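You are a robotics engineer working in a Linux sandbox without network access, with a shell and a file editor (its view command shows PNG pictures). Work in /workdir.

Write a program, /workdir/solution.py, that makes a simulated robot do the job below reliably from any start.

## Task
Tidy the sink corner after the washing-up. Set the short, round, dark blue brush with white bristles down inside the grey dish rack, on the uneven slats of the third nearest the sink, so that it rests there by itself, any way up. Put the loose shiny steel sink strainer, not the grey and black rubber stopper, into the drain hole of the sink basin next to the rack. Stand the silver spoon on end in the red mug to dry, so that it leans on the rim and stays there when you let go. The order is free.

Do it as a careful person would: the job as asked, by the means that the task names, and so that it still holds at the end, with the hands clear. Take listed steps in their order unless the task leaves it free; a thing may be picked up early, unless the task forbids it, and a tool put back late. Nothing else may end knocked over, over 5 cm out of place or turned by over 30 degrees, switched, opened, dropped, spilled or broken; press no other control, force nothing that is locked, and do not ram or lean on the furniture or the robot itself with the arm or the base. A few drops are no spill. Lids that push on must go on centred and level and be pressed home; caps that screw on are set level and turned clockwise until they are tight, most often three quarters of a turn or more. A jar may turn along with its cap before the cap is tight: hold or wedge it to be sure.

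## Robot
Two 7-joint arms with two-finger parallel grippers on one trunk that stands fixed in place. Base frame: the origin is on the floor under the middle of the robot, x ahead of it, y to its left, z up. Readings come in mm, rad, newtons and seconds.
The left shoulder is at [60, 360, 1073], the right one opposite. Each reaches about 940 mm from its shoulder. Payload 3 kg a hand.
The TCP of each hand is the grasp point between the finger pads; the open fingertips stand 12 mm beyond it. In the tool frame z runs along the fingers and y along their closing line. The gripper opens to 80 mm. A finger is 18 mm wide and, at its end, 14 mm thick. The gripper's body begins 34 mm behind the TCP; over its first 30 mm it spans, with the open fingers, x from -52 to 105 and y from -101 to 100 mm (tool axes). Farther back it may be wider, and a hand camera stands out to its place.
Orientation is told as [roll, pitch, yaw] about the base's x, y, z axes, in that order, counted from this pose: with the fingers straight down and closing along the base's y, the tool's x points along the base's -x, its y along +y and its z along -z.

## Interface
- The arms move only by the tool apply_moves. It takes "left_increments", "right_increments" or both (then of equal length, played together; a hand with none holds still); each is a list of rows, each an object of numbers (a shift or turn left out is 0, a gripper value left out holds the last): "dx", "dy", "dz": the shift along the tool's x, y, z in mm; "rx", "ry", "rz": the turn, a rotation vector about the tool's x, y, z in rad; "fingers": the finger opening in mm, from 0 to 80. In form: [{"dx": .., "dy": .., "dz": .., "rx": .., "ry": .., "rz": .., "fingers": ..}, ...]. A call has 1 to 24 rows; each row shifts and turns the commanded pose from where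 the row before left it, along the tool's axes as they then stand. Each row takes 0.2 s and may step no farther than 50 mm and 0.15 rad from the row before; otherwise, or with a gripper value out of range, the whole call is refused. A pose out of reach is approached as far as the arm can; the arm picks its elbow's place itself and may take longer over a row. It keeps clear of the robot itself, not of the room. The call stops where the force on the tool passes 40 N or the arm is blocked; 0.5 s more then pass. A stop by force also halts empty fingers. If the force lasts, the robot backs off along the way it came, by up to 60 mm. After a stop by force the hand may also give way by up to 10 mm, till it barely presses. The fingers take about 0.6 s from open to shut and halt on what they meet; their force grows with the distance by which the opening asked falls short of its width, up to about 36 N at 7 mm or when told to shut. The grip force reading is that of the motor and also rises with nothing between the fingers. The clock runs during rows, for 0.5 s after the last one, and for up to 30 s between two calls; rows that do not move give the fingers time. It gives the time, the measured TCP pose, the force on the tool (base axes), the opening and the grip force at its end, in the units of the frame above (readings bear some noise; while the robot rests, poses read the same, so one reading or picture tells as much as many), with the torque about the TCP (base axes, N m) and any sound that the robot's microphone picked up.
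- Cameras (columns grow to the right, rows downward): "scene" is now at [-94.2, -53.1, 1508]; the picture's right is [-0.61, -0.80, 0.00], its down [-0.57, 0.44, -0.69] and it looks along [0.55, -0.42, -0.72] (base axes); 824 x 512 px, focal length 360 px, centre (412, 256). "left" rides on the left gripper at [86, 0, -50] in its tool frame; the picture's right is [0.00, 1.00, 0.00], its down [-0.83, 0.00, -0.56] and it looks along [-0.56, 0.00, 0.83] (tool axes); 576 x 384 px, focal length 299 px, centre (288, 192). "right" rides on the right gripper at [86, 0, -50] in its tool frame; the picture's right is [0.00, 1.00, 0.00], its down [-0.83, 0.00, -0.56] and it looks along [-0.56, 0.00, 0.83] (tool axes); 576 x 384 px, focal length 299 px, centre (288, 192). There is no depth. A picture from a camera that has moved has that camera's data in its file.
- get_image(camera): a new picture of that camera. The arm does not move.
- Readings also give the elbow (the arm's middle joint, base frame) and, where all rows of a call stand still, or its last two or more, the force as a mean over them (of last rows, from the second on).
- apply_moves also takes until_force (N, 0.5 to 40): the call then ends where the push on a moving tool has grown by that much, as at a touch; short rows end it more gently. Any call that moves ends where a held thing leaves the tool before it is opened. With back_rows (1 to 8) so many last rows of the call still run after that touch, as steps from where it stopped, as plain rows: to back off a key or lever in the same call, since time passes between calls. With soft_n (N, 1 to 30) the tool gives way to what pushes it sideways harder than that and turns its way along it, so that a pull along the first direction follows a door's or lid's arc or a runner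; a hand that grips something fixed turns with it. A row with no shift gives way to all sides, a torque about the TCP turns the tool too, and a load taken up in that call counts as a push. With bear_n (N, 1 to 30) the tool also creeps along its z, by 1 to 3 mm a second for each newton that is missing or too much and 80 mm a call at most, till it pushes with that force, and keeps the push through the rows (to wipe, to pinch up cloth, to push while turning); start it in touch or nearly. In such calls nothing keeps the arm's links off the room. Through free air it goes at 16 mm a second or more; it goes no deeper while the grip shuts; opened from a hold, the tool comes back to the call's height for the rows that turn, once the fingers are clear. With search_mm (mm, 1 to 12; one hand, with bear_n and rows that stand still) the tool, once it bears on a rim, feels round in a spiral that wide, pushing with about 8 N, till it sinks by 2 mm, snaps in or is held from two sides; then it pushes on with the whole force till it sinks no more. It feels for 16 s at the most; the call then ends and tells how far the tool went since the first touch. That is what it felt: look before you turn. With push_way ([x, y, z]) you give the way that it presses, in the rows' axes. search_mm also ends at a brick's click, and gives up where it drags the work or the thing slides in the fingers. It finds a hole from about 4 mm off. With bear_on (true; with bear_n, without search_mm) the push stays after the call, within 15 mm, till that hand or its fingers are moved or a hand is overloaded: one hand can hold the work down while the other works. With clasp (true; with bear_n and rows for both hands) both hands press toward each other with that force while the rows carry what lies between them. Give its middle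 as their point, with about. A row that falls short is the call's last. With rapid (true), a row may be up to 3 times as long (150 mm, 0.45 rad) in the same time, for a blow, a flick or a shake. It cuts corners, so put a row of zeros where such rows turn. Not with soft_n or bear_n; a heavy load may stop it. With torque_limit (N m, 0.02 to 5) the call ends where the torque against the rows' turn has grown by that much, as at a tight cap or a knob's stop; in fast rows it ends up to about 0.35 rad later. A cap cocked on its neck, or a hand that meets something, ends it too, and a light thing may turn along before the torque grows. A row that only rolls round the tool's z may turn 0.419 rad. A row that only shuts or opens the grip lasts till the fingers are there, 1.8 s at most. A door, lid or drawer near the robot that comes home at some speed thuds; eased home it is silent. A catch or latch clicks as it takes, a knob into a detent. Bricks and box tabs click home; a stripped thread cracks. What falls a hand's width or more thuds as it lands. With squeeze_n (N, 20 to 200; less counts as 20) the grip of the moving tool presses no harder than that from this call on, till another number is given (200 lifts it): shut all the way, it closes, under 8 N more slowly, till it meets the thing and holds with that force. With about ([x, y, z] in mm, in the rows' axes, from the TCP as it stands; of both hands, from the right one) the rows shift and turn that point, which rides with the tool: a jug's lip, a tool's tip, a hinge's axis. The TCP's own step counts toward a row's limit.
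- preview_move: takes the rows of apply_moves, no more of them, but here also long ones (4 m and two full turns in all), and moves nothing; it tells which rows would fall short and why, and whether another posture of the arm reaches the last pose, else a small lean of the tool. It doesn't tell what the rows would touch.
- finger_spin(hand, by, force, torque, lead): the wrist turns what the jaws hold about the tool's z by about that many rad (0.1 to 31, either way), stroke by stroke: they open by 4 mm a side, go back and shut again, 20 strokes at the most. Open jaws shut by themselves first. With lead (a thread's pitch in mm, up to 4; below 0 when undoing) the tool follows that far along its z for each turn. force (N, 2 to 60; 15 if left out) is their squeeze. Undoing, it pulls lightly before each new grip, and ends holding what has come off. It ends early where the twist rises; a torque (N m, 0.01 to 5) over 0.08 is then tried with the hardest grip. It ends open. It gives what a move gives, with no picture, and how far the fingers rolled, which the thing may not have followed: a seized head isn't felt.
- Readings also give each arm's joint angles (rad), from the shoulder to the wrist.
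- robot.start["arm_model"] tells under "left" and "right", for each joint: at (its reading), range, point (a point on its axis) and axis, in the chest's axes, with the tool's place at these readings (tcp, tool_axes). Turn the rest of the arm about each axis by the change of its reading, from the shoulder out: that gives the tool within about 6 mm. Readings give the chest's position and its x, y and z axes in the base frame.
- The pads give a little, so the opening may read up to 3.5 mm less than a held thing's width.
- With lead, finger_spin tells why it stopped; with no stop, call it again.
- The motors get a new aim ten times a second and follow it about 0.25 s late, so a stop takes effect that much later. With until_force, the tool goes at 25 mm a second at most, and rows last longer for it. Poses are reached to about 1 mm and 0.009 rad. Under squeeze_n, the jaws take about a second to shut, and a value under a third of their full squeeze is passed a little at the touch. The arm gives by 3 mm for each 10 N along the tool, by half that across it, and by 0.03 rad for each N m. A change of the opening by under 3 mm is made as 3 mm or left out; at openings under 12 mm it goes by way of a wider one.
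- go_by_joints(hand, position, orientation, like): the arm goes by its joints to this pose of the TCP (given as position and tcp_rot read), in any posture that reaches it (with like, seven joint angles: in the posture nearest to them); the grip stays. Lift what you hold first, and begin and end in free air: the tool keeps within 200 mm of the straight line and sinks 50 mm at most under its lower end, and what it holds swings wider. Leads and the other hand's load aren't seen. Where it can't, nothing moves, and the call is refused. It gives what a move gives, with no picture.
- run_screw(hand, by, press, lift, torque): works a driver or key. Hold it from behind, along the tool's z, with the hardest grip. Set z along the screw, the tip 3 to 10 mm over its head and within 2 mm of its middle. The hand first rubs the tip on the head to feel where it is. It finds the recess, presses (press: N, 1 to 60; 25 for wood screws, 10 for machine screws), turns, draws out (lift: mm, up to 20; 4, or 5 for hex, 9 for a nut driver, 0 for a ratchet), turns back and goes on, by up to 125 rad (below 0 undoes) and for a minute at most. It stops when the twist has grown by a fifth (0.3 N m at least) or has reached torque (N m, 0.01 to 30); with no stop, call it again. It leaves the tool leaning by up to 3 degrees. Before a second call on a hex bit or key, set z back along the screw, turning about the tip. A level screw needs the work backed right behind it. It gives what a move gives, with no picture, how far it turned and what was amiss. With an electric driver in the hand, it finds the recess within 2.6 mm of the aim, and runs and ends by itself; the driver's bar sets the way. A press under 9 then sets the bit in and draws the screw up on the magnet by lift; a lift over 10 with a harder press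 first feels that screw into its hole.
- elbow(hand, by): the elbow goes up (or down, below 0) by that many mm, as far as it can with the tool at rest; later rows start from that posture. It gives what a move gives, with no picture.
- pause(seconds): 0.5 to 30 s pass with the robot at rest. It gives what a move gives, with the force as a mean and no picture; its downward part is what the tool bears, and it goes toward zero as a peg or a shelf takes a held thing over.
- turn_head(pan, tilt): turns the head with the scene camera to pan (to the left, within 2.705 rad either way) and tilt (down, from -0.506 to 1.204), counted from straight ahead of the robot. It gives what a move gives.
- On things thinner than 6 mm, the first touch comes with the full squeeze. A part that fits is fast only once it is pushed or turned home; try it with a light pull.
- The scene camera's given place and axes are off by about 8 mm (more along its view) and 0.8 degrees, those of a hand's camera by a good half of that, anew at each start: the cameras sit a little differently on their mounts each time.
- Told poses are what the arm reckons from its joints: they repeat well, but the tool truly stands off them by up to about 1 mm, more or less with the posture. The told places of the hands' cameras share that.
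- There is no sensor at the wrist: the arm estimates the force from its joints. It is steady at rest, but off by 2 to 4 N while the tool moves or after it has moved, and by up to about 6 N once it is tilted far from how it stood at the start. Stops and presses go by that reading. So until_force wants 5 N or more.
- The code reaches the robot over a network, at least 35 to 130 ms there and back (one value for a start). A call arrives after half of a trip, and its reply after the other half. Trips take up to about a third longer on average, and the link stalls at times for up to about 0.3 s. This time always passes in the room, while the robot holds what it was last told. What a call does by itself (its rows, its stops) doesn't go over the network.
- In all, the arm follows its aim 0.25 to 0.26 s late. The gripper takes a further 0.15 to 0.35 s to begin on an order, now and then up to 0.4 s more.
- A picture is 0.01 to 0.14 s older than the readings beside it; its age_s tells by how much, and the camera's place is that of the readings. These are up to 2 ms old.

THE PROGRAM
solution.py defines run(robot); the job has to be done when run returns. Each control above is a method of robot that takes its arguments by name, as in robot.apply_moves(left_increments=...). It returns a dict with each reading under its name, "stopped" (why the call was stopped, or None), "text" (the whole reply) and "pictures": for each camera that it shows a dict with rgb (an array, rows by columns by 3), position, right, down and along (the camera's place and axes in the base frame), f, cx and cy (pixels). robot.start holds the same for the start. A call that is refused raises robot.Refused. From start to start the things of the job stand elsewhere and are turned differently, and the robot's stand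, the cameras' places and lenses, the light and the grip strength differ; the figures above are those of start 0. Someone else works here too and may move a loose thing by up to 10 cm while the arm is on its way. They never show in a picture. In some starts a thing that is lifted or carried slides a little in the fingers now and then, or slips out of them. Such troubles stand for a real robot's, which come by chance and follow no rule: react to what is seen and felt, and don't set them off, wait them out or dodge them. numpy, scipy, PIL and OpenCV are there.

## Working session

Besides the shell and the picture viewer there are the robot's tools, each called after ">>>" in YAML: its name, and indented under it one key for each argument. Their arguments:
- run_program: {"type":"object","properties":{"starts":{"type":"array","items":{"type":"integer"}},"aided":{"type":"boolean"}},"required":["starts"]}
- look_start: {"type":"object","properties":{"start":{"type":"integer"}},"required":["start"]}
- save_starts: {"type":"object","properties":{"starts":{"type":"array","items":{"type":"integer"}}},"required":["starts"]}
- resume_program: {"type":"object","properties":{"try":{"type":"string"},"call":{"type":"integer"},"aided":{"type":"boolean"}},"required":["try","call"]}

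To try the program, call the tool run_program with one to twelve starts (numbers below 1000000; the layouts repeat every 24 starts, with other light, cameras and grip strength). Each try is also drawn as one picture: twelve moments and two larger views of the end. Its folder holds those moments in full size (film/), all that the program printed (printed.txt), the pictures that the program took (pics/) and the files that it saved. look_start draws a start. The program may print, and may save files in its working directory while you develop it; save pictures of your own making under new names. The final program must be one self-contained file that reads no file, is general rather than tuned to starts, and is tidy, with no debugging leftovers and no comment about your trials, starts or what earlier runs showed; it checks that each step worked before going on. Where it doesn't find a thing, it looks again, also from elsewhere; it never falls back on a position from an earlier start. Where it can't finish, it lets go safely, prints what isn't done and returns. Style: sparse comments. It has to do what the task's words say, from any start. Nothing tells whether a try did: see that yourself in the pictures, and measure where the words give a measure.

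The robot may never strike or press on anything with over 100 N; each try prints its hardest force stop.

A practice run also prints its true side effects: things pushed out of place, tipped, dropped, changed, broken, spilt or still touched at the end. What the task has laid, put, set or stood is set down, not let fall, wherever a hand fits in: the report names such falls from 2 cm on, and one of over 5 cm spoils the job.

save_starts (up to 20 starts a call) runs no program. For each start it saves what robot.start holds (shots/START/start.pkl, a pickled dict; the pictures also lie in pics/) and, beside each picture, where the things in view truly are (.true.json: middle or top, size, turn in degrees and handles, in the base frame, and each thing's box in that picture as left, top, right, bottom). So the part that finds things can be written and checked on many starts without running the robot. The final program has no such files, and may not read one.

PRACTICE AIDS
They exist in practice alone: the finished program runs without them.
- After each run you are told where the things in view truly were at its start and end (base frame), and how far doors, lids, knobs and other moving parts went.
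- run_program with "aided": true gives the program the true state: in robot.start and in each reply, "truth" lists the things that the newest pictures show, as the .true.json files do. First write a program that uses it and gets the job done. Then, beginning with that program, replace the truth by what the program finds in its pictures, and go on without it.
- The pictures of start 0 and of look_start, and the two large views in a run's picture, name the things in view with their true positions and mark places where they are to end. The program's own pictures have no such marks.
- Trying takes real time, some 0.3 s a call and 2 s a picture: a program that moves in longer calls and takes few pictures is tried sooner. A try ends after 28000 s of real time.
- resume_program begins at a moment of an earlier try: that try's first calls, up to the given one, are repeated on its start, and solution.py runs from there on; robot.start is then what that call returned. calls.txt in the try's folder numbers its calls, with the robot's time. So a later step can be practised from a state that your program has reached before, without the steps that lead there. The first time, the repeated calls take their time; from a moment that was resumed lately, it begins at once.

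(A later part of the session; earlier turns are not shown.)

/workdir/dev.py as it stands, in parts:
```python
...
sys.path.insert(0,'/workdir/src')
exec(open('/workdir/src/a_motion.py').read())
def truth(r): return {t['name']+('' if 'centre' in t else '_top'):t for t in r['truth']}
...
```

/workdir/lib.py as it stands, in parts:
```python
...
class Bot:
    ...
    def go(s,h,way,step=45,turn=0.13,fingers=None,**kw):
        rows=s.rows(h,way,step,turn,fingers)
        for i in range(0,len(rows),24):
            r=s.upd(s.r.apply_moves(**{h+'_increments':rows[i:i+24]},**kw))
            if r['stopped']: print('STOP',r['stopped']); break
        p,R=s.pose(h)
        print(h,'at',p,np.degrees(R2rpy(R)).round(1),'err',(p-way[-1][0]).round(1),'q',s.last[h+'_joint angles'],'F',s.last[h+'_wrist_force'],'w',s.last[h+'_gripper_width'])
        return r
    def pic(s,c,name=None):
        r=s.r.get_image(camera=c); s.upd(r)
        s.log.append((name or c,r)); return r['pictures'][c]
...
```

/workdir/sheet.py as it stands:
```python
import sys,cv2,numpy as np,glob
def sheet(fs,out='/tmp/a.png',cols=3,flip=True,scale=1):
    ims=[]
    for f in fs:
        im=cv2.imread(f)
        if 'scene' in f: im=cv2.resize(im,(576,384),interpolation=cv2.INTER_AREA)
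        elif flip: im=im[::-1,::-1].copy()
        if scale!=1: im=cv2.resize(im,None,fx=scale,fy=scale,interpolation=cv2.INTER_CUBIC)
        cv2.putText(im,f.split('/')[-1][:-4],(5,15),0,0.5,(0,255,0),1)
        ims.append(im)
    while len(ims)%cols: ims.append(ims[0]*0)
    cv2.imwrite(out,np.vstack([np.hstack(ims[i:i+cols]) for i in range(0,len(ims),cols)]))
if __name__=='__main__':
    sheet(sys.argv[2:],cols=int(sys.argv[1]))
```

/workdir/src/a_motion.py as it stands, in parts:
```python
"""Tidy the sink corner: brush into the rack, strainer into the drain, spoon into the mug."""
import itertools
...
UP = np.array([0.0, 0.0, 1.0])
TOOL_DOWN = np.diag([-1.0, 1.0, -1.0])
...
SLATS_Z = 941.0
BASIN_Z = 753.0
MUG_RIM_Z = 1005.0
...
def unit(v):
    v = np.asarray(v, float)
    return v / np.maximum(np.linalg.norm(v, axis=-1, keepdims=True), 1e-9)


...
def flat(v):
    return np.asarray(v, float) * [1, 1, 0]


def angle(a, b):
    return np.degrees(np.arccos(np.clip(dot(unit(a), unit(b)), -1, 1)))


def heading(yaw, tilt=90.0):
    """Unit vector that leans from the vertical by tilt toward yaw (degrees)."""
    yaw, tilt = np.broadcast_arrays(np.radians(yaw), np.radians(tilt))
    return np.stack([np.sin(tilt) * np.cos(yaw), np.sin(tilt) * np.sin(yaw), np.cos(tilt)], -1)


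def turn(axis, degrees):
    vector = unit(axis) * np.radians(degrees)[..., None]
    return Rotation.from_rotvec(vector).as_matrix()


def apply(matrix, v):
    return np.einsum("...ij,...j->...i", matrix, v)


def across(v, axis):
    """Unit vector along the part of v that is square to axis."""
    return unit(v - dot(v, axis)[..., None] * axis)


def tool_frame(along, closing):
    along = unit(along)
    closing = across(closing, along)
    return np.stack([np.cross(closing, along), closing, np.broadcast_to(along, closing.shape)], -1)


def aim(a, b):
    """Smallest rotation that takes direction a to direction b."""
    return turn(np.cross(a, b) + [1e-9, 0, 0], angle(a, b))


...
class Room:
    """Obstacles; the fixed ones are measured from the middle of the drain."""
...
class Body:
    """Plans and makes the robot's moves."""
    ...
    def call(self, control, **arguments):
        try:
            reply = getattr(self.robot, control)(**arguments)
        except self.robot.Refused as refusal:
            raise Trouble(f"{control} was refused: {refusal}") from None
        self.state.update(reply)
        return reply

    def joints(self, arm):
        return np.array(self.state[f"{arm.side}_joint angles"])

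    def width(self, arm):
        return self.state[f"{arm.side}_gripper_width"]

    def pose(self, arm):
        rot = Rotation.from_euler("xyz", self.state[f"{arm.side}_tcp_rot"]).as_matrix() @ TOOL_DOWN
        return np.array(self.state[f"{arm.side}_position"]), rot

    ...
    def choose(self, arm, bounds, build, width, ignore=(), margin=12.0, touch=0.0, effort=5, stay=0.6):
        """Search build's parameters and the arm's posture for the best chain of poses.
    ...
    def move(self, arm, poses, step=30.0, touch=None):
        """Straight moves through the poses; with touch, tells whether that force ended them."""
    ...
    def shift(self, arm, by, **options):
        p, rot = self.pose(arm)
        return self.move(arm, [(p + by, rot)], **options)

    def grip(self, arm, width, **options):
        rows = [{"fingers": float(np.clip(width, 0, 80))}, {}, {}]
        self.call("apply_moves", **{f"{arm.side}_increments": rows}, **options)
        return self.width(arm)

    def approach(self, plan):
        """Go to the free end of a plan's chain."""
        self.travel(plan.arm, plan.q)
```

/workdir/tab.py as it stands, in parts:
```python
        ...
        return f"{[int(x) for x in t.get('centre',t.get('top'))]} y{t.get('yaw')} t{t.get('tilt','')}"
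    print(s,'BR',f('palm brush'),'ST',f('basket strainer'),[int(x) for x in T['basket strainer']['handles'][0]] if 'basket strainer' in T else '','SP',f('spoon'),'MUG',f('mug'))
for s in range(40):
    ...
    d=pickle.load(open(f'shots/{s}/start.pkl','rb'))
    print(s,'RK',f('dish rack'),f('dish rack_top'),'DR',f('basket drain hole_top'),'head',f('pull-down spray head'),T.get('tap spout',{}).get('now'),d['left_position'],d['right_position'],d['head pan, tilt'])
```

View /tmp/a.png

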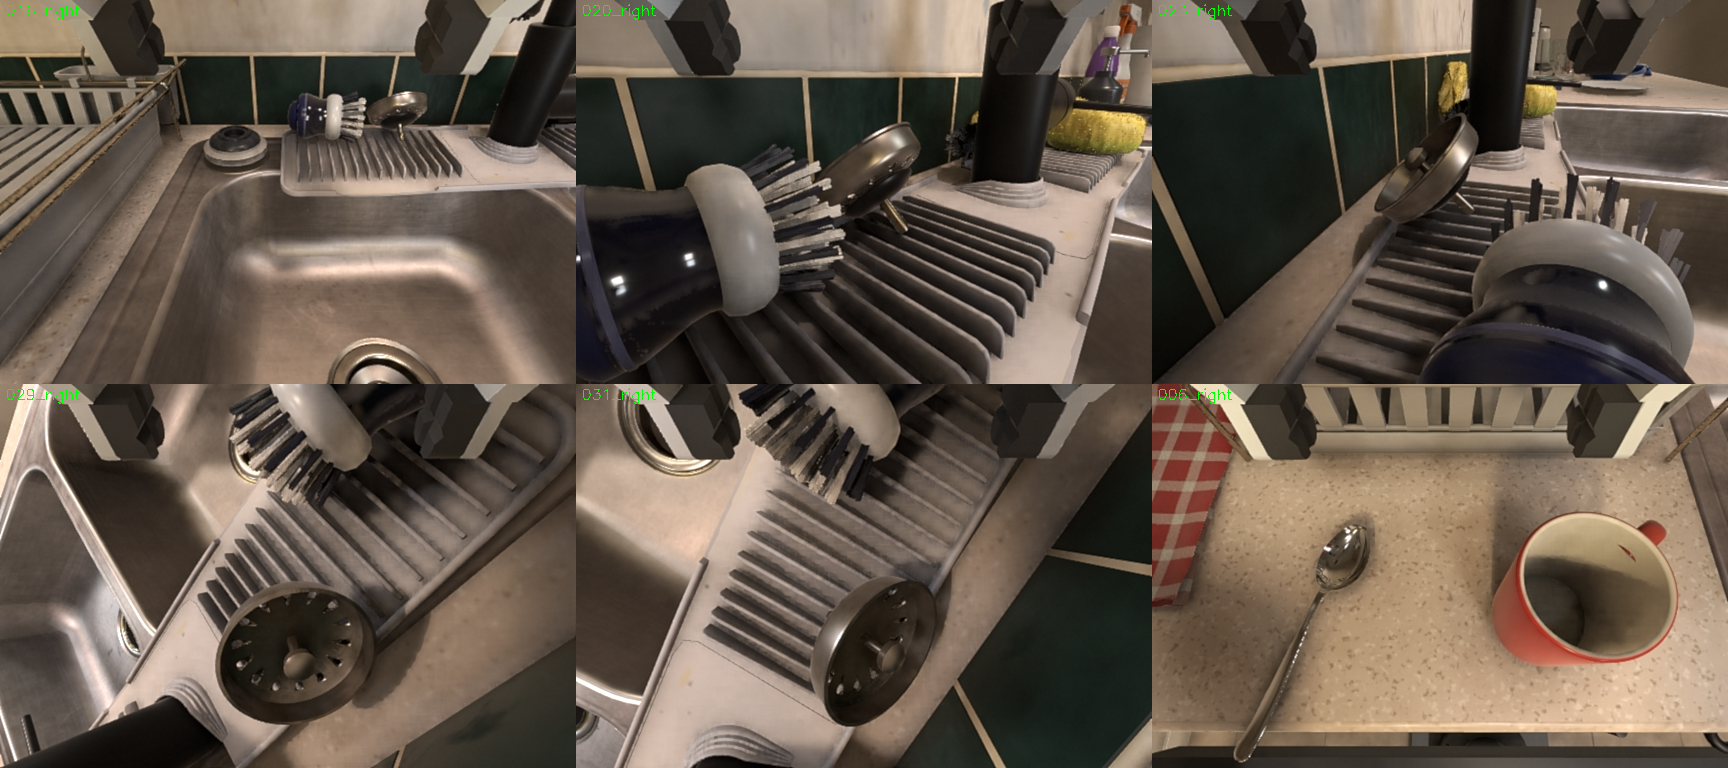

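```bash
cd /workdir && sed -i 's/^BASIN_Z = 753.0/BASIN_Z = 757.0/' src/a_motion.py && cat > aid.py <<'EOF'
import sys,pickle,time
exec(open('/workdir/src/a_motion.py').read())
np.set_printoptions(suppress=True,precision=1,linewidth=150)
def truth(r): return {t['name']+('' if 'centre' in t else '_top'):t for t in r['truth']}
def chain(p,rot,first,second,lengths=(10,28,28,28)):
    a,b,c,d=lengths
    first=np.broadcast_to(first,p.shape)
    P=np.stack([p,p+a*first,p+b*first,p+b*first+c*second,p+b*first+(c+d)*second],1)
    return P,np.repeat(rot[:,None],5,1)
def brush_grasp(b,arm,C,a):
    top=across(UP,a)
    def build(x):
        roll,lean,flip,skew,short,lift=x.T[:6]
        back=apply(turn(a,roll),top); closing=np.cross(a,back)*np.sign(flip)[:,None]
        along=-apply(turn(np.cross(a,back),lean),back)
        rot=turn(back,skew)@tool_frame(along,closing)
        p=C-13*a+back*short[:,None]
        first=across(-rot[:,:,2]+UP*lift[:,None],rot[:,:,1])
        P,R=chain(p,rot,first,unit(first+x[:,6:]),(15,40,25,25))
        return P,R,(lean/18)**2+(skew/6)**2+(short/3)**2
    return b.choose(arm,[(-50,50),(-50,50),(-1,1),(-15,15),(0,6),(0,1),(-1,1),(-1,1),(-.5,1)],build,72,ignore=['brush'],touch=9,effort=9)
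def brush_place(b,arm,c,a,goal):
    level=aim(a,[0,-1,0])
    def build(x):
        yaw,roll,dx,dy=x.T[:4]
        rot=turn(UP,yaw)@turn([0,1,0],roll)@level
        p=goal+np.stack([dx,dy,0*dx+29],1)-apply(rot,c)
        P,R=chain(p,rot,UP,UP+0*p,(20,50,30,30))
        return P,R,(np.sin(np.radians(yaw))/.35)**2+(dx/60)**2+(dy/10)**2+(angle(rot[:,:,2],-UP)/20)**2
    return b.choose(arm,[(-180,180),(-180,180),(-80,60),(-15,15)],build,66,touch=5,effort=9)
def knob_grasp(b,arm,C,a,easy=45,most=80):
    u=across(UP+[1e-3,0,0],a)
    def build(x):
        beta,round_,flip,lift=x.T[:4]
        side=apply(turn(a,round_),u); closing=np.cross(a,side)
        back=apply(turn(closing,beta),a)
        rot=tool_frame(-back,closing*np.sign(flip)[:,None])
        p=C+23.5*a+back*2+np.cross(back,closing)*2*np.sin(np.radians(beta))[:,None]
        first=unit(back+a*lift[:,None])
        P,R=chain(p,rot,first,unit(first+x[:,4:]))
        return P,R,(np.maximum(beta-easy,0)/5)**2+beta/20
    return b.choose(arm,[(0,most),(-180,180),(-1,1),(0,.5),(-1,1),(-1,1),(-.5,1)],build,32,ignore=['strainer'],touch=9,effort=12,margin=10)
def drain_place(b,arm,c,a,z=745):
    level=aim(a,UP); hinge=level[:,1]*np.sign(np.cross(-level[:,2],UP)@level[:,1]); beta=angle(-level[:,2],UP)
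    def build(x):
        yaw,short=x.T[:2]
        rot=turn(UP,yaw)@turn(hinge,short)@level
        p=b.room.drain+UP*z-apply(rot,c)
        P,R=chain(p,rot,UP,unit(UP+x[:,2:]),(20,50,40,40))
        return P,R,(short/6)**2
    return b.choose(arm,[(-180,180),(0,beta),(-.6,.6),(-.6,.6),(0,.01)],build,30,touch=30,effort=9,margin=8)
def park(b,arm):
    s=1 if arm.side=='left' else -1
    def build(x):
        p=x[:,:3]*[1,s,1]; rot=turn(UP,x[:,3])@TOOL_DOWN
        return p[:,None],rot[:,None],((x[:,:3]-[300,560,1200])**2).sum(1)/60**2+(x[:,3]/60)**2
    b.approach(b.choose(arm,[(200,420),(450,700),(1120,1320),(-90,90)],build,80,margin=60,effort=3))
def show(b,*cams):
    T={}
    for c in cams: T.update(truth(b.call('get_image',camera=c)))
    return T
def hold(b,arm,C,a):
    p,R=b.pose(arm); return R.T@(C-p),R.T@a
def strainer_of(T):
    t=T['basket strainer']; C=np.array(t['centre']); return C,unit(np.array(t['handles'][0])-C)
def rep(b,arm,tag):
    s=b.state; print(tag,'t',round(s['t'],1),np.array(s[arm.side+'_position']),'F',s[arm.side+'_wrist_force'],'T',s[arm.side+'_torque'],'w',s[arm.side+'_gripper_width'],s[arm.side+'_gripper_force'],s.get('stopped'))
EOF
cat > solution.py <<'EOF'
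exec(open('/workdir/aid.py').read())
def run(robot):
    b=Body(robot); T=truth(robot.start); R,L=b.arms['right'],b.arms['left']
    b.room=Room(T['basket drain hole_top']['top']); D=b.room.drain
    S,sa=strainer_of(T); B=np.array(T['palm brush']['centre']); ba=heading(T['palm brush']['yaw']-90)
    M=np.array(T['red mug_top']['top'])
    b.room.things={'strainer':[(S+10*sa,S+10*sa,40)],'brush':[(B-25*ba,B+15*ba,31)],'mug':[(M+20*UP,M+70*UP,55)]}
    park(b,L); rep(b,L,'parked')
    pl=brush_grasp(b,R,B,ba); print('brush',pl.x,pl.gap,pl.q)
    b.approach(pl); rep(b,R,'above'); print(b.joints(R)-pl.q)
    b.grip(R,72); show(b,'right')
    b.move(R,pl.poses[::-1],step=15); rep(b,R,'at'); show(b,'right')
    b.grip(R,0,squeeze_n=30); rep(b,R,'grip'); T=show(b,'right'); print(T['palm brush'])
    c,a=hold(b,R,B,ba); del b.room.things['brush']
    R.load=np.array([[*(c+a*s),32] for s in (-30,0,22)])
    b.shift(R,UP*12-ba*6,step=10); b.move(R,pl.poses[2:],step=20); rep(b,R,'lifted'); T=show(b,'right'); print(T['palm brush'],b.pose(R)[0]+b.pose(R)[1]@c)
    pl=brush_place(b,R,c,a,np.array(T['dish rack_top']['top']) if 'dish rack_top' in T else D+[110,363,941]); print('place',pl.x,pl.gap,pl.q)
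    b.approach(pl); rep(b,R,'above'); show(b,'right')
    b.move(R,pl.poses[:0:-1]); print(b.shift(R,-UP*35,touch=6,step=4)); rep(b,R,'down'); T=show(b,'right'); print(T['palm brush'])
    b.grip(R,52);b.grip(R,66); R.load=np.zeros((0,4)); b.move(R,pl.poses[1:]); T=show(b,'right'); print(T['palm brush'])
    B=np.array(T['palm brush']['centre']); b.room.things['brush']=[(B,B,50)]
    b.grip(R,32)
    pl=knob_grasp(b,R,S,sa); print('knob',pl.x,pl.gap,pl.q)
    b.approach(pl); rep(b,R,'above'); T=show(b,'right'); print(T['basket strainer'])
    b.move(R,pl.poses[::-1],step=10); rep(b,R,'at'); T=show(b,'right'); print(T['basket strainer'])
    b.grip(R,0,squeeze_n=20); rep(b,R,'grip'); T=show(b,'right'); print(T['basket strainer'])
    b.shift(R,UP*12,step=10); b.move(R,pl.poses[2:],step=20); rep(b,R,'lifted'); T=show(b,'right'); print(T['basket strainer'])
    c,a=hold(b,R,*strainer_of(T)); print('in hand',c,a*100); del b.room.things['strainer']
    R.load=np.array([[*(c+a*8),41],[*(c-a*22),8]])
    pl=drain_place(b,R,c,a); print('drain',pl.x,pl.gap,pl.q)
    b.approach(pl); rep(b,R,'above'); T=show(b,'right','scene'); print(T['basket strainer'])
    b.move(R,pl.poses[:1:-1]); rep(b,R,'low'); T=show(b,'right'); print(T['basket strainer'])
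    print('in hand',*hold(b,R,*strainer_of(T)))
EOF
```

```text
(no output)
```

>>> run_program:
  starts: [7]
  aided: true

```text
start 7: the program crashed; ended at 0 s after 0 calls; force stops 0; side effects: none; picture: runs/007_start7/film.png
truly, at the start (base frame, mm): palm brush middle [767.0, -301.0, 958.0], turned -6.0 degrees; dish rack top [619.0, 14.0, 941.0], turned -90.0 degrees; basket strainer middle [771.0, -395.0, 951.0], turned -89.0 degrees; basket drain hole top [509.0, -349.0, 728.0], turned -90.0 degrees; spoon middle [286.0, 234.0, 919.0], turned -23.0 degrees; pull-down spray head middle [586.0, -369.0, 1147.0], slid to -0.0 (shut 0.0, open 75.0); tap spout middle [691.0, -471.0, 1252.0], turned to -45.1 degrees (shut -45.0, open 48.0); dish rack middle [639.0, 115.0, 979.0], turned -90.0 degrees; mug middle [310.0, 39.0, 957.0], turned -53.0 degrees; brush soap button middle [772.0, -254.0, 957.0], slid to -0.0 (shut 0.0, open 6.0); disposer stopper middle [742.0, -176.0, 930.0], turned -90.0 degrees; tap lever middle [699.0, -621.0, 990.0], turned to -0.0 degrees (shut 0.0, open 42.0); tap heat knob middle [752.0, -616.0, 991.0], turned to -0.0 degrees (shut 0.0, open 90.0); ribbed drip mat middle [731.0, -552.0, 923.0], turned -90.0 degrees
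truly, at the end (base frame, mm): palm brush middle [767.0, -301.0, 958.0], turned -6.0 degrees; dish rack top [619.0, 14.0, 941.0], turned -90.0 degrees; basket strainer middle [771.0, -395.0, 951.0], turned -89.0 degrees; basket drain hole top [509.0, -349.0, 728.0], turned -90.0 degrees; spoon middle [286.0, 234.0, 919.0], turned -23.0 degrees; pull-down spray head middle [586.0, -369.0, 1147.0], slid to -0.0 (shut 0.0, open 75.0); tap spout middle [691.0, -471.0, 1252.0], turned to -45.1 degrees (shut -45.0, open 48.0); dish rack middle [639.0, 115.0, 979.0], turned -90.0 degrees; mug middle [310.0, 39.0, 957.0], turned -53.0 degrees; brush soap button middle [772.0, -254.0, 957.0], slid to -0.0 (shut 0.0, open 6.0); disposer stopper middle [742.0, -176.0, 930.0], turned -90.0 degrees; tap lever middle [699.0, -621.0, 990.0], turned to -0.0 degrees (shut 0.0, open 42.0); tap heat knob middle [752.0, -616.0, 991.0], turned to -0.0 degrees (shut 0.0, open 90.0); ribbed drip mat middle [731.0, -552.0, 923.0], turned -90.0 degrees
truly, parts that move: pull-down spray head slides from 0 (shut) to 75 (open) mm: -0 at the start, -0 to -0 on the way, -0 at the end; tap spout turns from -45 (shut) to 48 (open) degrees: -45.1 at the start, -45.1 to -45.1 on the way, -45.1 at the end; brush soap button slides from 0 (shut) to 6 (open) mm: -0 at the start, -0 to -0 on the way, -0 at the end; tap lever turns from 0 (shut) to 42 (open) degrees: -0 at the start, -0 to -0 on the way, -0 at the end; tap heat knob turns from 0 (shut) to 90 (open) degrees: -0 at the start, -0 to -0 on the way, -0 at the end
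Traceback (most recent call last):
  File "solution.py", line 6, in run
    M=np.array(T['red mug_top']['top'])
               ~^^^^^^^^^^^^^^^
KeyError: 'red mug_top'
```

```bash
cd /workdir && cat >> aid.py <<'EOF'
def mug_of(T):
    t=T['mug']; return flat(np.array(t['centre'])-18.5*heading(t['yaw']))+UP*917
EOF
sed -i "s/M=np.array(T\['red mug_top'\]\['top'\])/M=mug_of(T)/" solution.py
```

```text
(no output)
```

>>> run_program:
  starts: [7]
  aided: true

```text
start 7: the program ran to its end; ended at 59 s after 47 calls; force stops 0; side effects: strainer is still touched; picture: runs/008_start7/film.png
truly, at the start (base frame, mm): palm brush middle [767.0, -301.0, 958.0], turned -6.0 degrees; dish rack top [619.0, 14.0, 941.0], turned -90.0 degrees; basket strainer middle [771.0, -395.0, 951.0], turned -89.0 degrees; basket drain hole top [509.0, -349.0, 728.0], turned -90.0 degrees; spoon middle [286.0, 234.0, 919.0], turned -23.0 degrees; pull-down spray head middle [586.0, -369.0, 1147.0], slid to -0.0 (shut 0.0, open 75.0); tap spout middle [691.0, -471.0, 1252.0], turned to -45.1 degrees (shut -45.0, open 48.0); dish rack middle [639.0, 115.0, 979.0], turned -90.0 degrees; mug middle [310.0, 39.0, 957.0], turned -53.0 degrees; brush soap button middle [772.0, -254.0, 957.0], slid to -0.0 (shut 0.0, open 6.0); disposer stopper middle [742.0, -176.0, 930.0], turned -90.0 degrees; tap lever middle [699.0, -621.0, 990.0], turned to -0.0 degrees (shut 0.0, open 42.0); tap heat knob middle [752.0, -616.0, 991.0], turned to -0.0 degrees (shut 0.0, open 90.0); ribbed drip mat middle [731.0, -552.0, 923.0], turned -90.0 degrees
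truly, at the end (base frame, mm): palm brush middle [617.0, 14.0, 970.0], turned 1.0 degrees; dish rack top [619.0, 14.0, 941.0], turned -90.0 degrees; basket strainer middle [510.0, -348.0, 795.0], turned -3.0 degrees; basket drain hole top [509.0, -349.0, 728.0], turned -90.0 degrees; spoon middle [286.0, 234.0, 919.0], turned -23.0 degrees; disposer stopper middle [742.0, -176.0, 930.0], turned -90.0 degrees; ribbed drip mat middle [731.0, -552.0, 923.0], turned -90.0 degrees; pull-down spray head middle [586.0, -369.0, 1147.0], slid to -0.0 (shut 0.0, open 75.0); tea towel middle [431.0, 425.0, 913.0], its own corners [[305.0, 515.0, 911.0], [303.0, 509.0, 913.0], [313.0, 510.0, 914.0], [314.0, 513.0, 916.0]], 26% lying open; brush soap button middle [616.0, 62.0, 970.0], slid to -0.0 (shut 0.0, open 6.0)
truly, parts that move: pull-down spray head slides from 0 (shut) to 75 (open) mm: -0 at the start, -0 to -0 on the way, -0 at the end; tap spout turns from -45 (shut) to 48 (open) degrees: -45.1 at the start, -45.1 to -45.1 on the way, -45.1 at the end; brush soap button slides from 0 (shut) to 6 (open) mm: -0 at the start, -0 to -0 on the way, -0 at the end; tap lever turns from 0 (shut) to 42 (open) degrees: -0 at the start, -0 to -0 on the way, -0 at the end; tap heat knob turns from 0 (shut) to 90 (open) degrees: -0 at the start, -0 to -0 on the way, -0 at the end
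] T [0.21, 0.16, -0.01] w 57.7 21.3 None
True
down t 27.9 [614.6  27.7 973.7] F [0.7, 0.2, 2.7] T [0.08, 0.02, -0.02] w 57.5 21.1 stopped in row 7 (right hand): the force on the tool changed by as much as was asked; the commanded pose now lies on the row's line, as far along as the tool got
{'name': 'palm brush', 'centre': [615.0, 14.0, 971.0], 'size': [59.0, 59.0, 83.0], 'yaw': 1.0, 'tilt': 90, 'foot_top_z': [929.0, 1013.0]}
{'name': 'palm brush', 'centre': [617.0, 14.0, 970.0], 'size': [59.0, 59.0, 83.0], 'yaw': 1.0, 'tilt': 90, 'foot_top_z': [928.0, 1012.0]}
knob [ 47.5 -21.9  -0.9   0.   -0.4   0.9  -0.4] 9.43408203125 [ 0.8  0.8 -1.   1.5  0.4  1.1 -0.1]
above t 40.5 [ 768.5 -336.3 1018.5] F [1.8, 0.9, 2.4] T [-0.01, 0.33, -0.02] w 31.6 0.1 None
{'name': 'basket strainer', 'centre': [771.0, -395.0, 951.0], 'size': [78.0, 76.0, 56.0], 'yaw': -89.0, 'tilt': 44, 'foot_top_z': [900.0, 1003.0], 'handles': [[787.0, -392.0, 968.0]]}
at t 43.3 [ 788.3 -391.4  969.3] F [1.4, -0.6, 3.1] T [0.09, 0.16, 0.02] w 31.6 0.0 None
{'name': 'basket strainer', 'centre': [771.0, -395.0, 951.0], 'size': [78.0, 76.0, 56.0], 'yaw': -89.0, 'tilt': 44, 'foot_top_z': [900.0, 1003.0], 'handles': [[787.0, -392.0, 968.0]]}
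grip t 45.0 [ 788.4 -391.3  969.7] F [1.5, -0.8, 3.4] T [0.09, 0.18, 0.04] w 14.8 21.3 None
{'name': 'basket strainer', 'centre': [771.0, -395.0, 951.0], 'size': [78.0, 76.0, 56.0], 'yaw': -89.0, 'tilt': 44, 'foot_top_z': [899.0, 1004.0], 'handles': [[787.0, -391.0, 968.0]]}
lifted t 47.8 [ 768.4 -336.5 1018.8] F [-0.5, -1.5, 0.5] T [0.26, 0.02, 0.02] w 14.8 20.8 None
{'name': 'basket strainer', 'centre': [751.0, -339.0, 1000.0], 'size': [78.0, 76.0, 56.0], 'yaw': -89.0, 'tilt': 44, 'foot_top_z': [948.0, 1053.0], 'handles': [[767.0, -336.0, 1017.0]]}
in hand [19.   0.9 17.3] [-73.9  -0.2 -67.4]
drain [78.1 19.   0.   0.1  0. ] 7.03350830078125 [ 0.7  0.1 -0.7  2.5  0.9  0.7 -2.2]
above t 57.0 [ 512.8 -333.   898.9] F [0.9, 1.9, 0.4] T [-0.23, 0.18, -0.01] w 14.8 20.9 None
{'name': 'basket strainer', 'centre': [511.0, -341.0, 875.0], 'size': [78.0, 76.0, 56.0], 'yaw': -4.0, 'tilt': 19, 'foot_top_z': [835.0, 915.0], 'handles': [[512.0, -333.0, 897.0]]}
low t 58.9 [ 511.7 -340.2  819.2] F [0.1, 1.6, 1.7] T [-0.22, -0.05, -0.16] w 14.8 21.2 None
{'name': 'basket strainer', 'centre': [510.0, -348.0, 795.0], 'size': [78.0, 76.0, 56.0], 'yaw': -3.0, 'tilt': 18, 'foot_top_z': [756.0, 834.0], 'handles': [[511.0, -340.0, 817.0]]}
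in hand [18.7  0.2 17.3] [-0.8  0.  -0.7]
```

View /workdir/runs/008_start7/film.png

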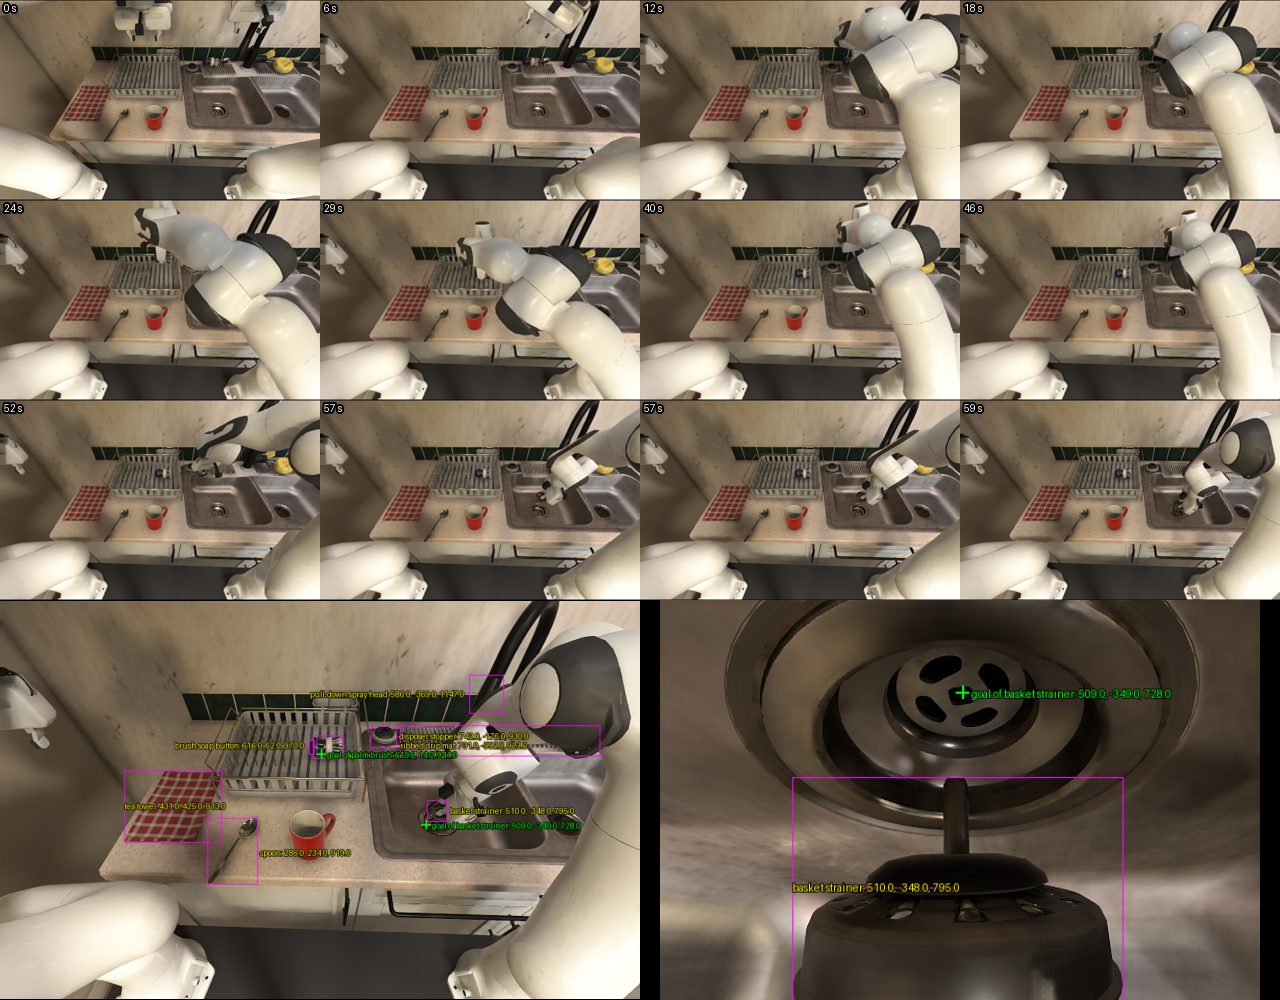

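```bash
cd /workdir && head -12 runs/008_start7/printed.txt; tail -8 runs/008_start7/calls.txt; python3 sheet.py 4 $(ls runs/008_start7/pics/*_right.png | tail -12)
```

```text
parked t 3.6 [ 314.9  567.9 1201. ] F [-0.5, -0.2, -1.1] T [0.3, -0.12, 0.12] w 79.9 0.0 None
brush [25.1 -0.7 -0.6 -1.2  1.7  0.  -0.3 -0.   0.9] 10.62786865234375 [ 1.2  0.6 -1.2  1.9  0.8  0.7  1.3]
above t 10.4 [ 732.1 -286.2 1042.9] F [1.8, -1.4, -0.4] T [-0.05, 0.19, 0.07] w 79.9 0.0 None
[-0. -0.  0.  0. -0. -0.  0.]
at t 14.6 [ 767.4 -288.   961.2] F [-0.7, -0.6, 5.4] T [0.05, 0.38, 0.06] w 72.0 0.0 None
grip t 16.4 [ 767.8 -288.   960.4] F [-1.9, -1.6, 5.3] T [0.05, 0.13, 0.1] w 57.7 21.0 None
{'name': 'palm brush', 'centre': [768.0, -302.0, 958.0], 'size': [59.0, 59.0, 83.0], 'yaw': -5.0, 'tilt': 90, 'foot_top_z': [921.0, 994.0]}
lifted t 19.4 [ 732.4 -286.7 1041.9] F [3.1, -0.8, -0.2] T [-0.06, 0.34, 0.0] w 57.7 20.5 None
{'name': 'palm brush', 'centre': [732.0, -300.0, 1039.0], 'size': [59.0, 59.0, 83.0], 'yaw': -5.0, 'tilt': 90, 'foot_top_z': [1003.0, 1076.0]} [ 731.6 -299.7 1039.5]
place [   0.5 -180.    -4.     0.4] 15.693641662597656 [ 1.4  0.7 -1.1  1.5  0.6  1.4  1.9]
above t 23.7 [ 616.1   27.1 1082. ] F [1.7, -1.5, 0.1] T [0.21, 0.16, -0.01] w 57.7 21.3 None
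True
40 51.8 s go_by_joints
41 53.3 s go_by_joints
42 55.1 s go_by_joints
43 57.0 s go_by_joints
44 57.1 s get_image
45 57.2 s get_image
46 58.9 s apply_moves
47 59.0 s get_image
```

View /tmp/a.png

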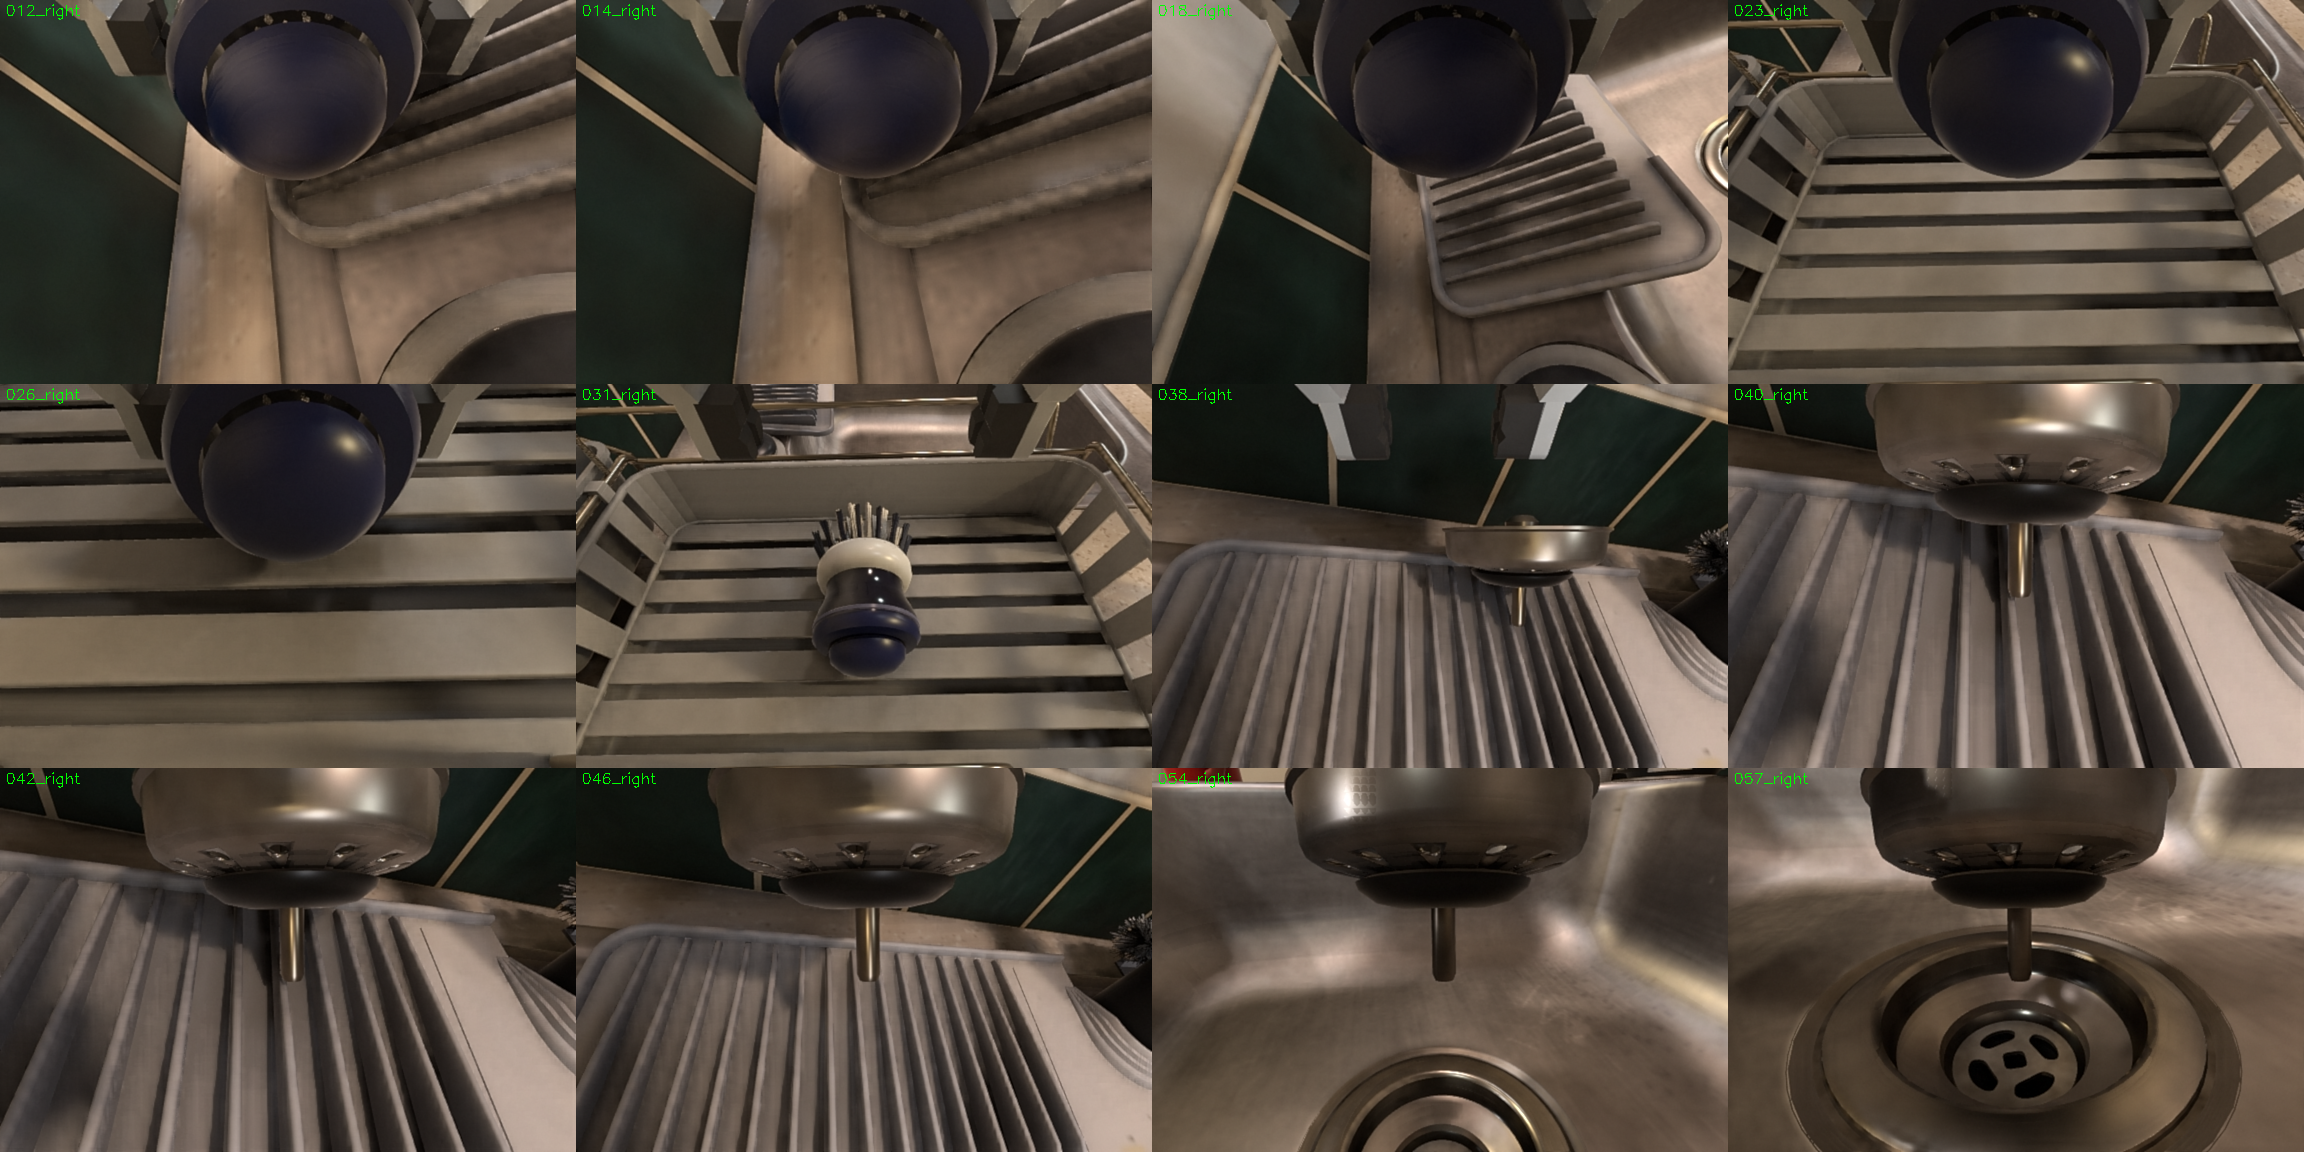

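```bash
cd /workdir && cp solution.py e_pick.py && cat >> aid.py <<'EOF'
def st(b,arm,tag):
    T=show(b,arm.side); t=T['basket strainer']; rep(b,arm,tag); print('   ',t['centre'],t['tilt'],t['handles'],t['foot_top_z']); return T
EOF
cat > solution.py <<'EOF'
exec(open('/workdir/aid.py').read())
def run(robot):
    b=Body(robot); R,L=b.arms['right'],b.arms['left']
    b.room=Room([509,-349,0]); D=b.room.drain
    b.call('pause',seconds=.5)
    T=st(b,R,'start')
    for i in range(3):
        hit=b.shift(R,-UP*(60 if i==0 else 10),touch=6,step=4); st(b,R,'down %s'%hit)
    b.grip(R,26); st(b,R,'open')
    p,rot=b.pose(R); b.shift(R,UP*60); st(b,R,'up')
EOF
```

```text
(no output)
```

>>> resume_program:
  try: "008_start7"
  call: 46
  aided: true

```text
start 7: the program ran to its end; ended at 69 s after 12 calls; force stops 0; side effects: none; picture: runs/009_start7/film.png
truly, at the start (base frame, mm): palm brush middle [767.0, -301.0, 958.0], turned -6.0 degrees; dish rack top [619.0, 14.0, 941.0], turned -90.0 degrees; basket strainer middle [771.0, -395.0, 951.0], turned -89.0 degrees; basket drain hole top [509.0, -349.0, 728.0], turned -90.0 degrees; spoon middle [286.0, 234.0, 919.0], turned -23.0 degrees; pull-down spray head middle [586.0, -369.0, 1147.0], slid to -0.0 (shut 0.0, open 75.0); tap spout middle [691.0, -471.0, 1252.0], turned to -45.1 degrees (shut -45.0, open 48.0); dish rack middle [639.0, 115.0, 979.0], turned -90.0 degrees; mug middle [310.0, 39.0, 957.0], turned -53.0 degrees; brush soap button middle [772.0, -254.0, 957.0], slid to -0.0 (shut 0.0, open 6.0); disposer stopper middle [742.0, -176.0, 930.0], turned -90.0 degrees; tap lever middle [699.0, -621.0, 990.0], turned to -0.0 degrees (shut 0.0, open 42.0); tap heat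 knob middle [752.0, -616.0, 991.0], turned to -0.0 degrees (shut 0.0, open 90.0); ribbed drip mat middle [731.0, -552.0, 923.0], turned -90.0 degrees
truly, at the end (base frame, mm): palm brush middle [617.0, 14.0, 970.0], turned 1.0 degrees; dish rack top [619.0, 14.0, 941.0], turned -90.0 degrees; basket strainer middle [509.0, -348.0, 755.0], turned 0.0 degrees; basket drain hole top [509.0, -349.0, 728.0], turned -90.0 degrees; spoon middle [286.0, 234.0, 919.0], turned -23.0 degrees; disposer stopper middle [742.0, -176.0, 930.0], turned -90.0 degrees; pull-down spray head middle [586.0, -369.0, 1147.0], slid to -0.0 (shut 0.0, open 75.0); ribbed drip mat middle [731.0, -552.0, 923.0], turned -90.0 degrees; tea towel middle [431.0, 425.0, 913.0], its own corners [[305.0, 515.0, 911.0], [303.0, 509.0, 913.0], [313.0, 510.0, 914.0], [314.0, 513.0, 916.0]], 26% lying open; brush soap button middle [616.0, 62.0, 970.0], slid to -0.0 (shut 0.0, open 6.0)
truly, parts that move: pull-down spray head slides from 0 (shut) to 75 (open) mm: -0 at the start, -0 to -0 on the way, -0 at the end; tap spout turns from -45 (shut) to 48 (open) degrees: -45.1 at the start, -45.1 to -45.1 on the way, -45.1 at the end; brush soap button slides from 0 (shut) to 6 (open) mm: -0 at the start, -0 to -0 on the way, -0 at the end; tap lever turns from 0 (shut) to 42 (open) degrees: -0 at the start, -0 to -0 on the way, -0 at the end; tap heat knob turns from 0 (shut) to 90 (open) degrees: -0 at the start, -0 to -0 on the way, -0 at the end; left sink cupboard door turns from 0 (shut) to 108 (open) degrees: 0 at the start, 0 to 0 on the way, 0 at the end
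start t 60.0 [ 511.6 -340.2  819.6] F [0.1, 1.6, 1.4] T [-0.22, -0.05, -0.17] w 14.8 21.0 None
    [510.0, -348.0, 795.0] 18 [[511.0, -340.0, 817.0]] [756.0, 835.0]
down True t 63.2 [ 512.7 -340.9  779.7] F [0.0, 0.3, 2.4] T [-0.29, -0.05, -0.11] w 14.7 21.5 None
    [511.0, -348.0, 756.0] 18 [[512.0, -341.0, 778.0]] [716.0, 795.0]
down True t 64.4 [ 512.7 -340.8  779.5] F [0.1, 0.0, 2.0] T [-0.17, -0.03, -0.17] w 14.7 21.2 None
    [511.0, -348.0, 756.0] 18 [[512.0, -341.0, 778.0]] [715.0, 796.0]
down True t 65.6 [ 512.8 -340.8  779.3] F [-0.2, 0.1, 1.7] T [-0.11, -0.09, -0.03] w 14.7 21.1 None
    [511.0, -348.0, 756.0] 19 [[512.0, -341.0, 778.0]] [715.0, 796.0]
open t 67.2 [ 512.8 -339.8  779.4] F [0.1, -0.2, 1.6] T [0.07, -0.15, -0.12] w 25.8 0.0 None
    [509.0, -348.0, 755.0] 20 [[509.0, -340.0, 777.0]] [716.0, 795.0]
up t 68.6 [ 512.  -340.2  839.3] F [0.1, -0.5, -1.0] T [0.13, -0.01, -0.13] w 25.8 0.1 None
    [509.0, -348.0, 755.0] 20 [[509.0, -340.0, 777.0]] [716.0, 795.0]
```

View /workdir/runs/009_start7/film.png

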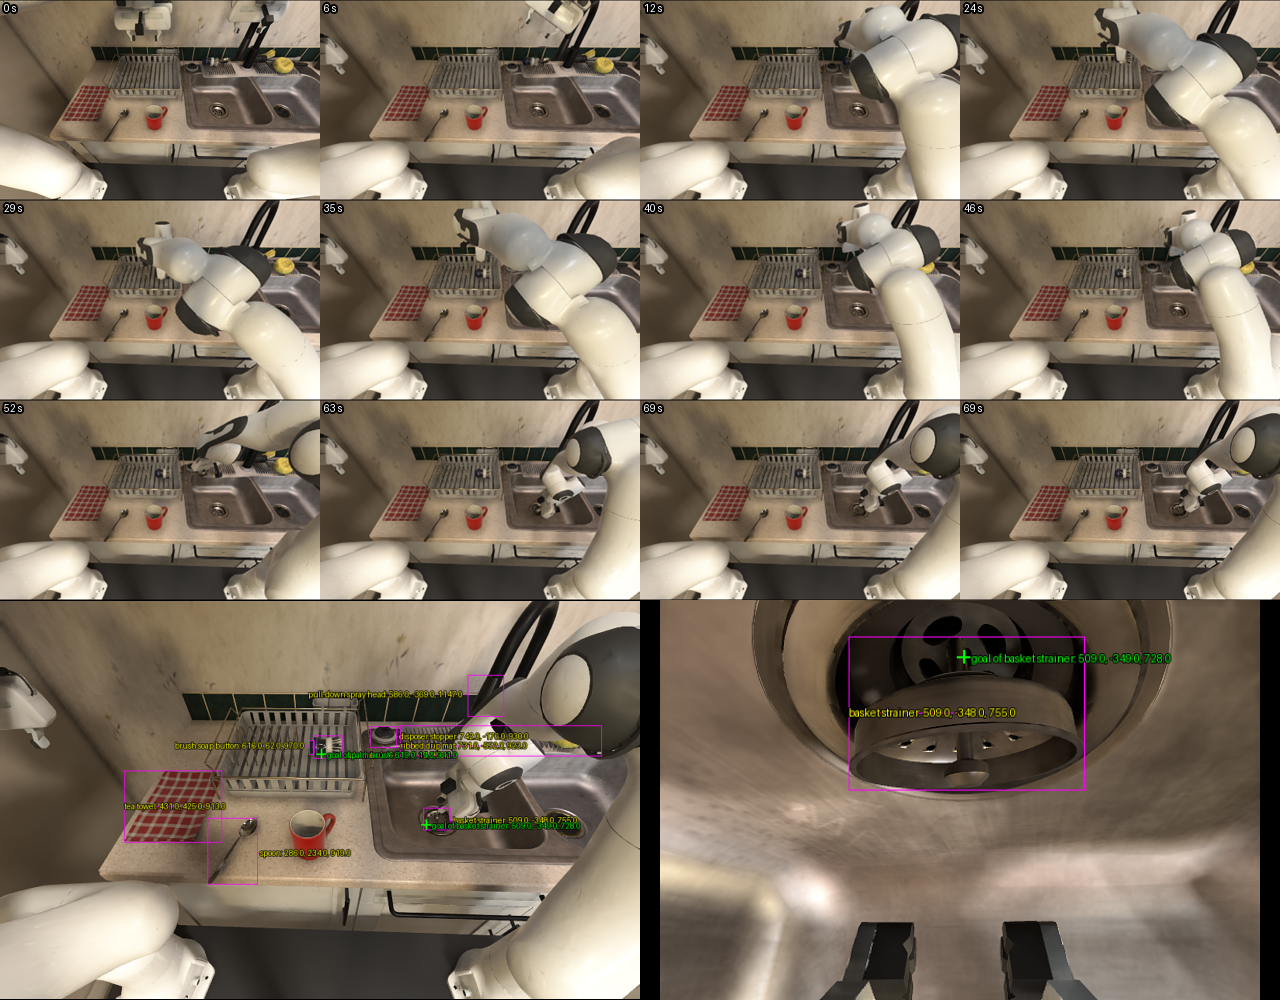

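```bash
cd /workdir && cat > solution.py <<'EOF'
exec(open('/workdir/aid.py').read())
def run(robot):
    b=Body(robot); R,L=b.arms['right'],b.arms['left']
    b.room=Room([509,-349,0]); D=b.room.drain
    b.call('pause',seconds=.5)
    T=st(b,R,'start'); S,sa=strainer_of(T)
    p,rot=b.pose(R)
    new=aim(rot[:,2],-sa)@rot
    new=turn(new[:,1],10)@new
    print(angle(new[:,2],-UP),angle(new[:,2],-sa))
    K=S+23.5*sa-new[:,2]*2
    b.move(R,[(K-new[:,2]*50,new)]); st(b,R,'above')
    b.move(R,[(K,new)],step=10); b.grip(R,0,squeeze_n=20); st(b,R,'grip')
    b.shift(R,UP*20); T=st(b,R,'lift'); c,a=hold(b,R,*strainer_of(T)); print(c,a*100)
    p,rot=b.pose(R); rot=aim(rot@a,UP)@rot
    b.move(R,[(D+UP*770-rot@c,rot)],step=10); st(b,R,'centred')
    hit=b.shift(R,-UP*45,touch=6,step=3); st(b,R,'down %s'%hit)
    p,rot=b.pose(R)
    r=b.call('apply_moves',right_increments=[{}]*3,bear_n=8,search_mm=6,push_way=(rot.T@-UP).tolist()); print(r['text'][:300]); st(b,R,'search')
    b.grip(R,26); st(b,R,'open')
    p,rot=b.pose(R); b.shift(R,UP*60); st(b,R,'up')
EOF
```

```text
(no output)
```

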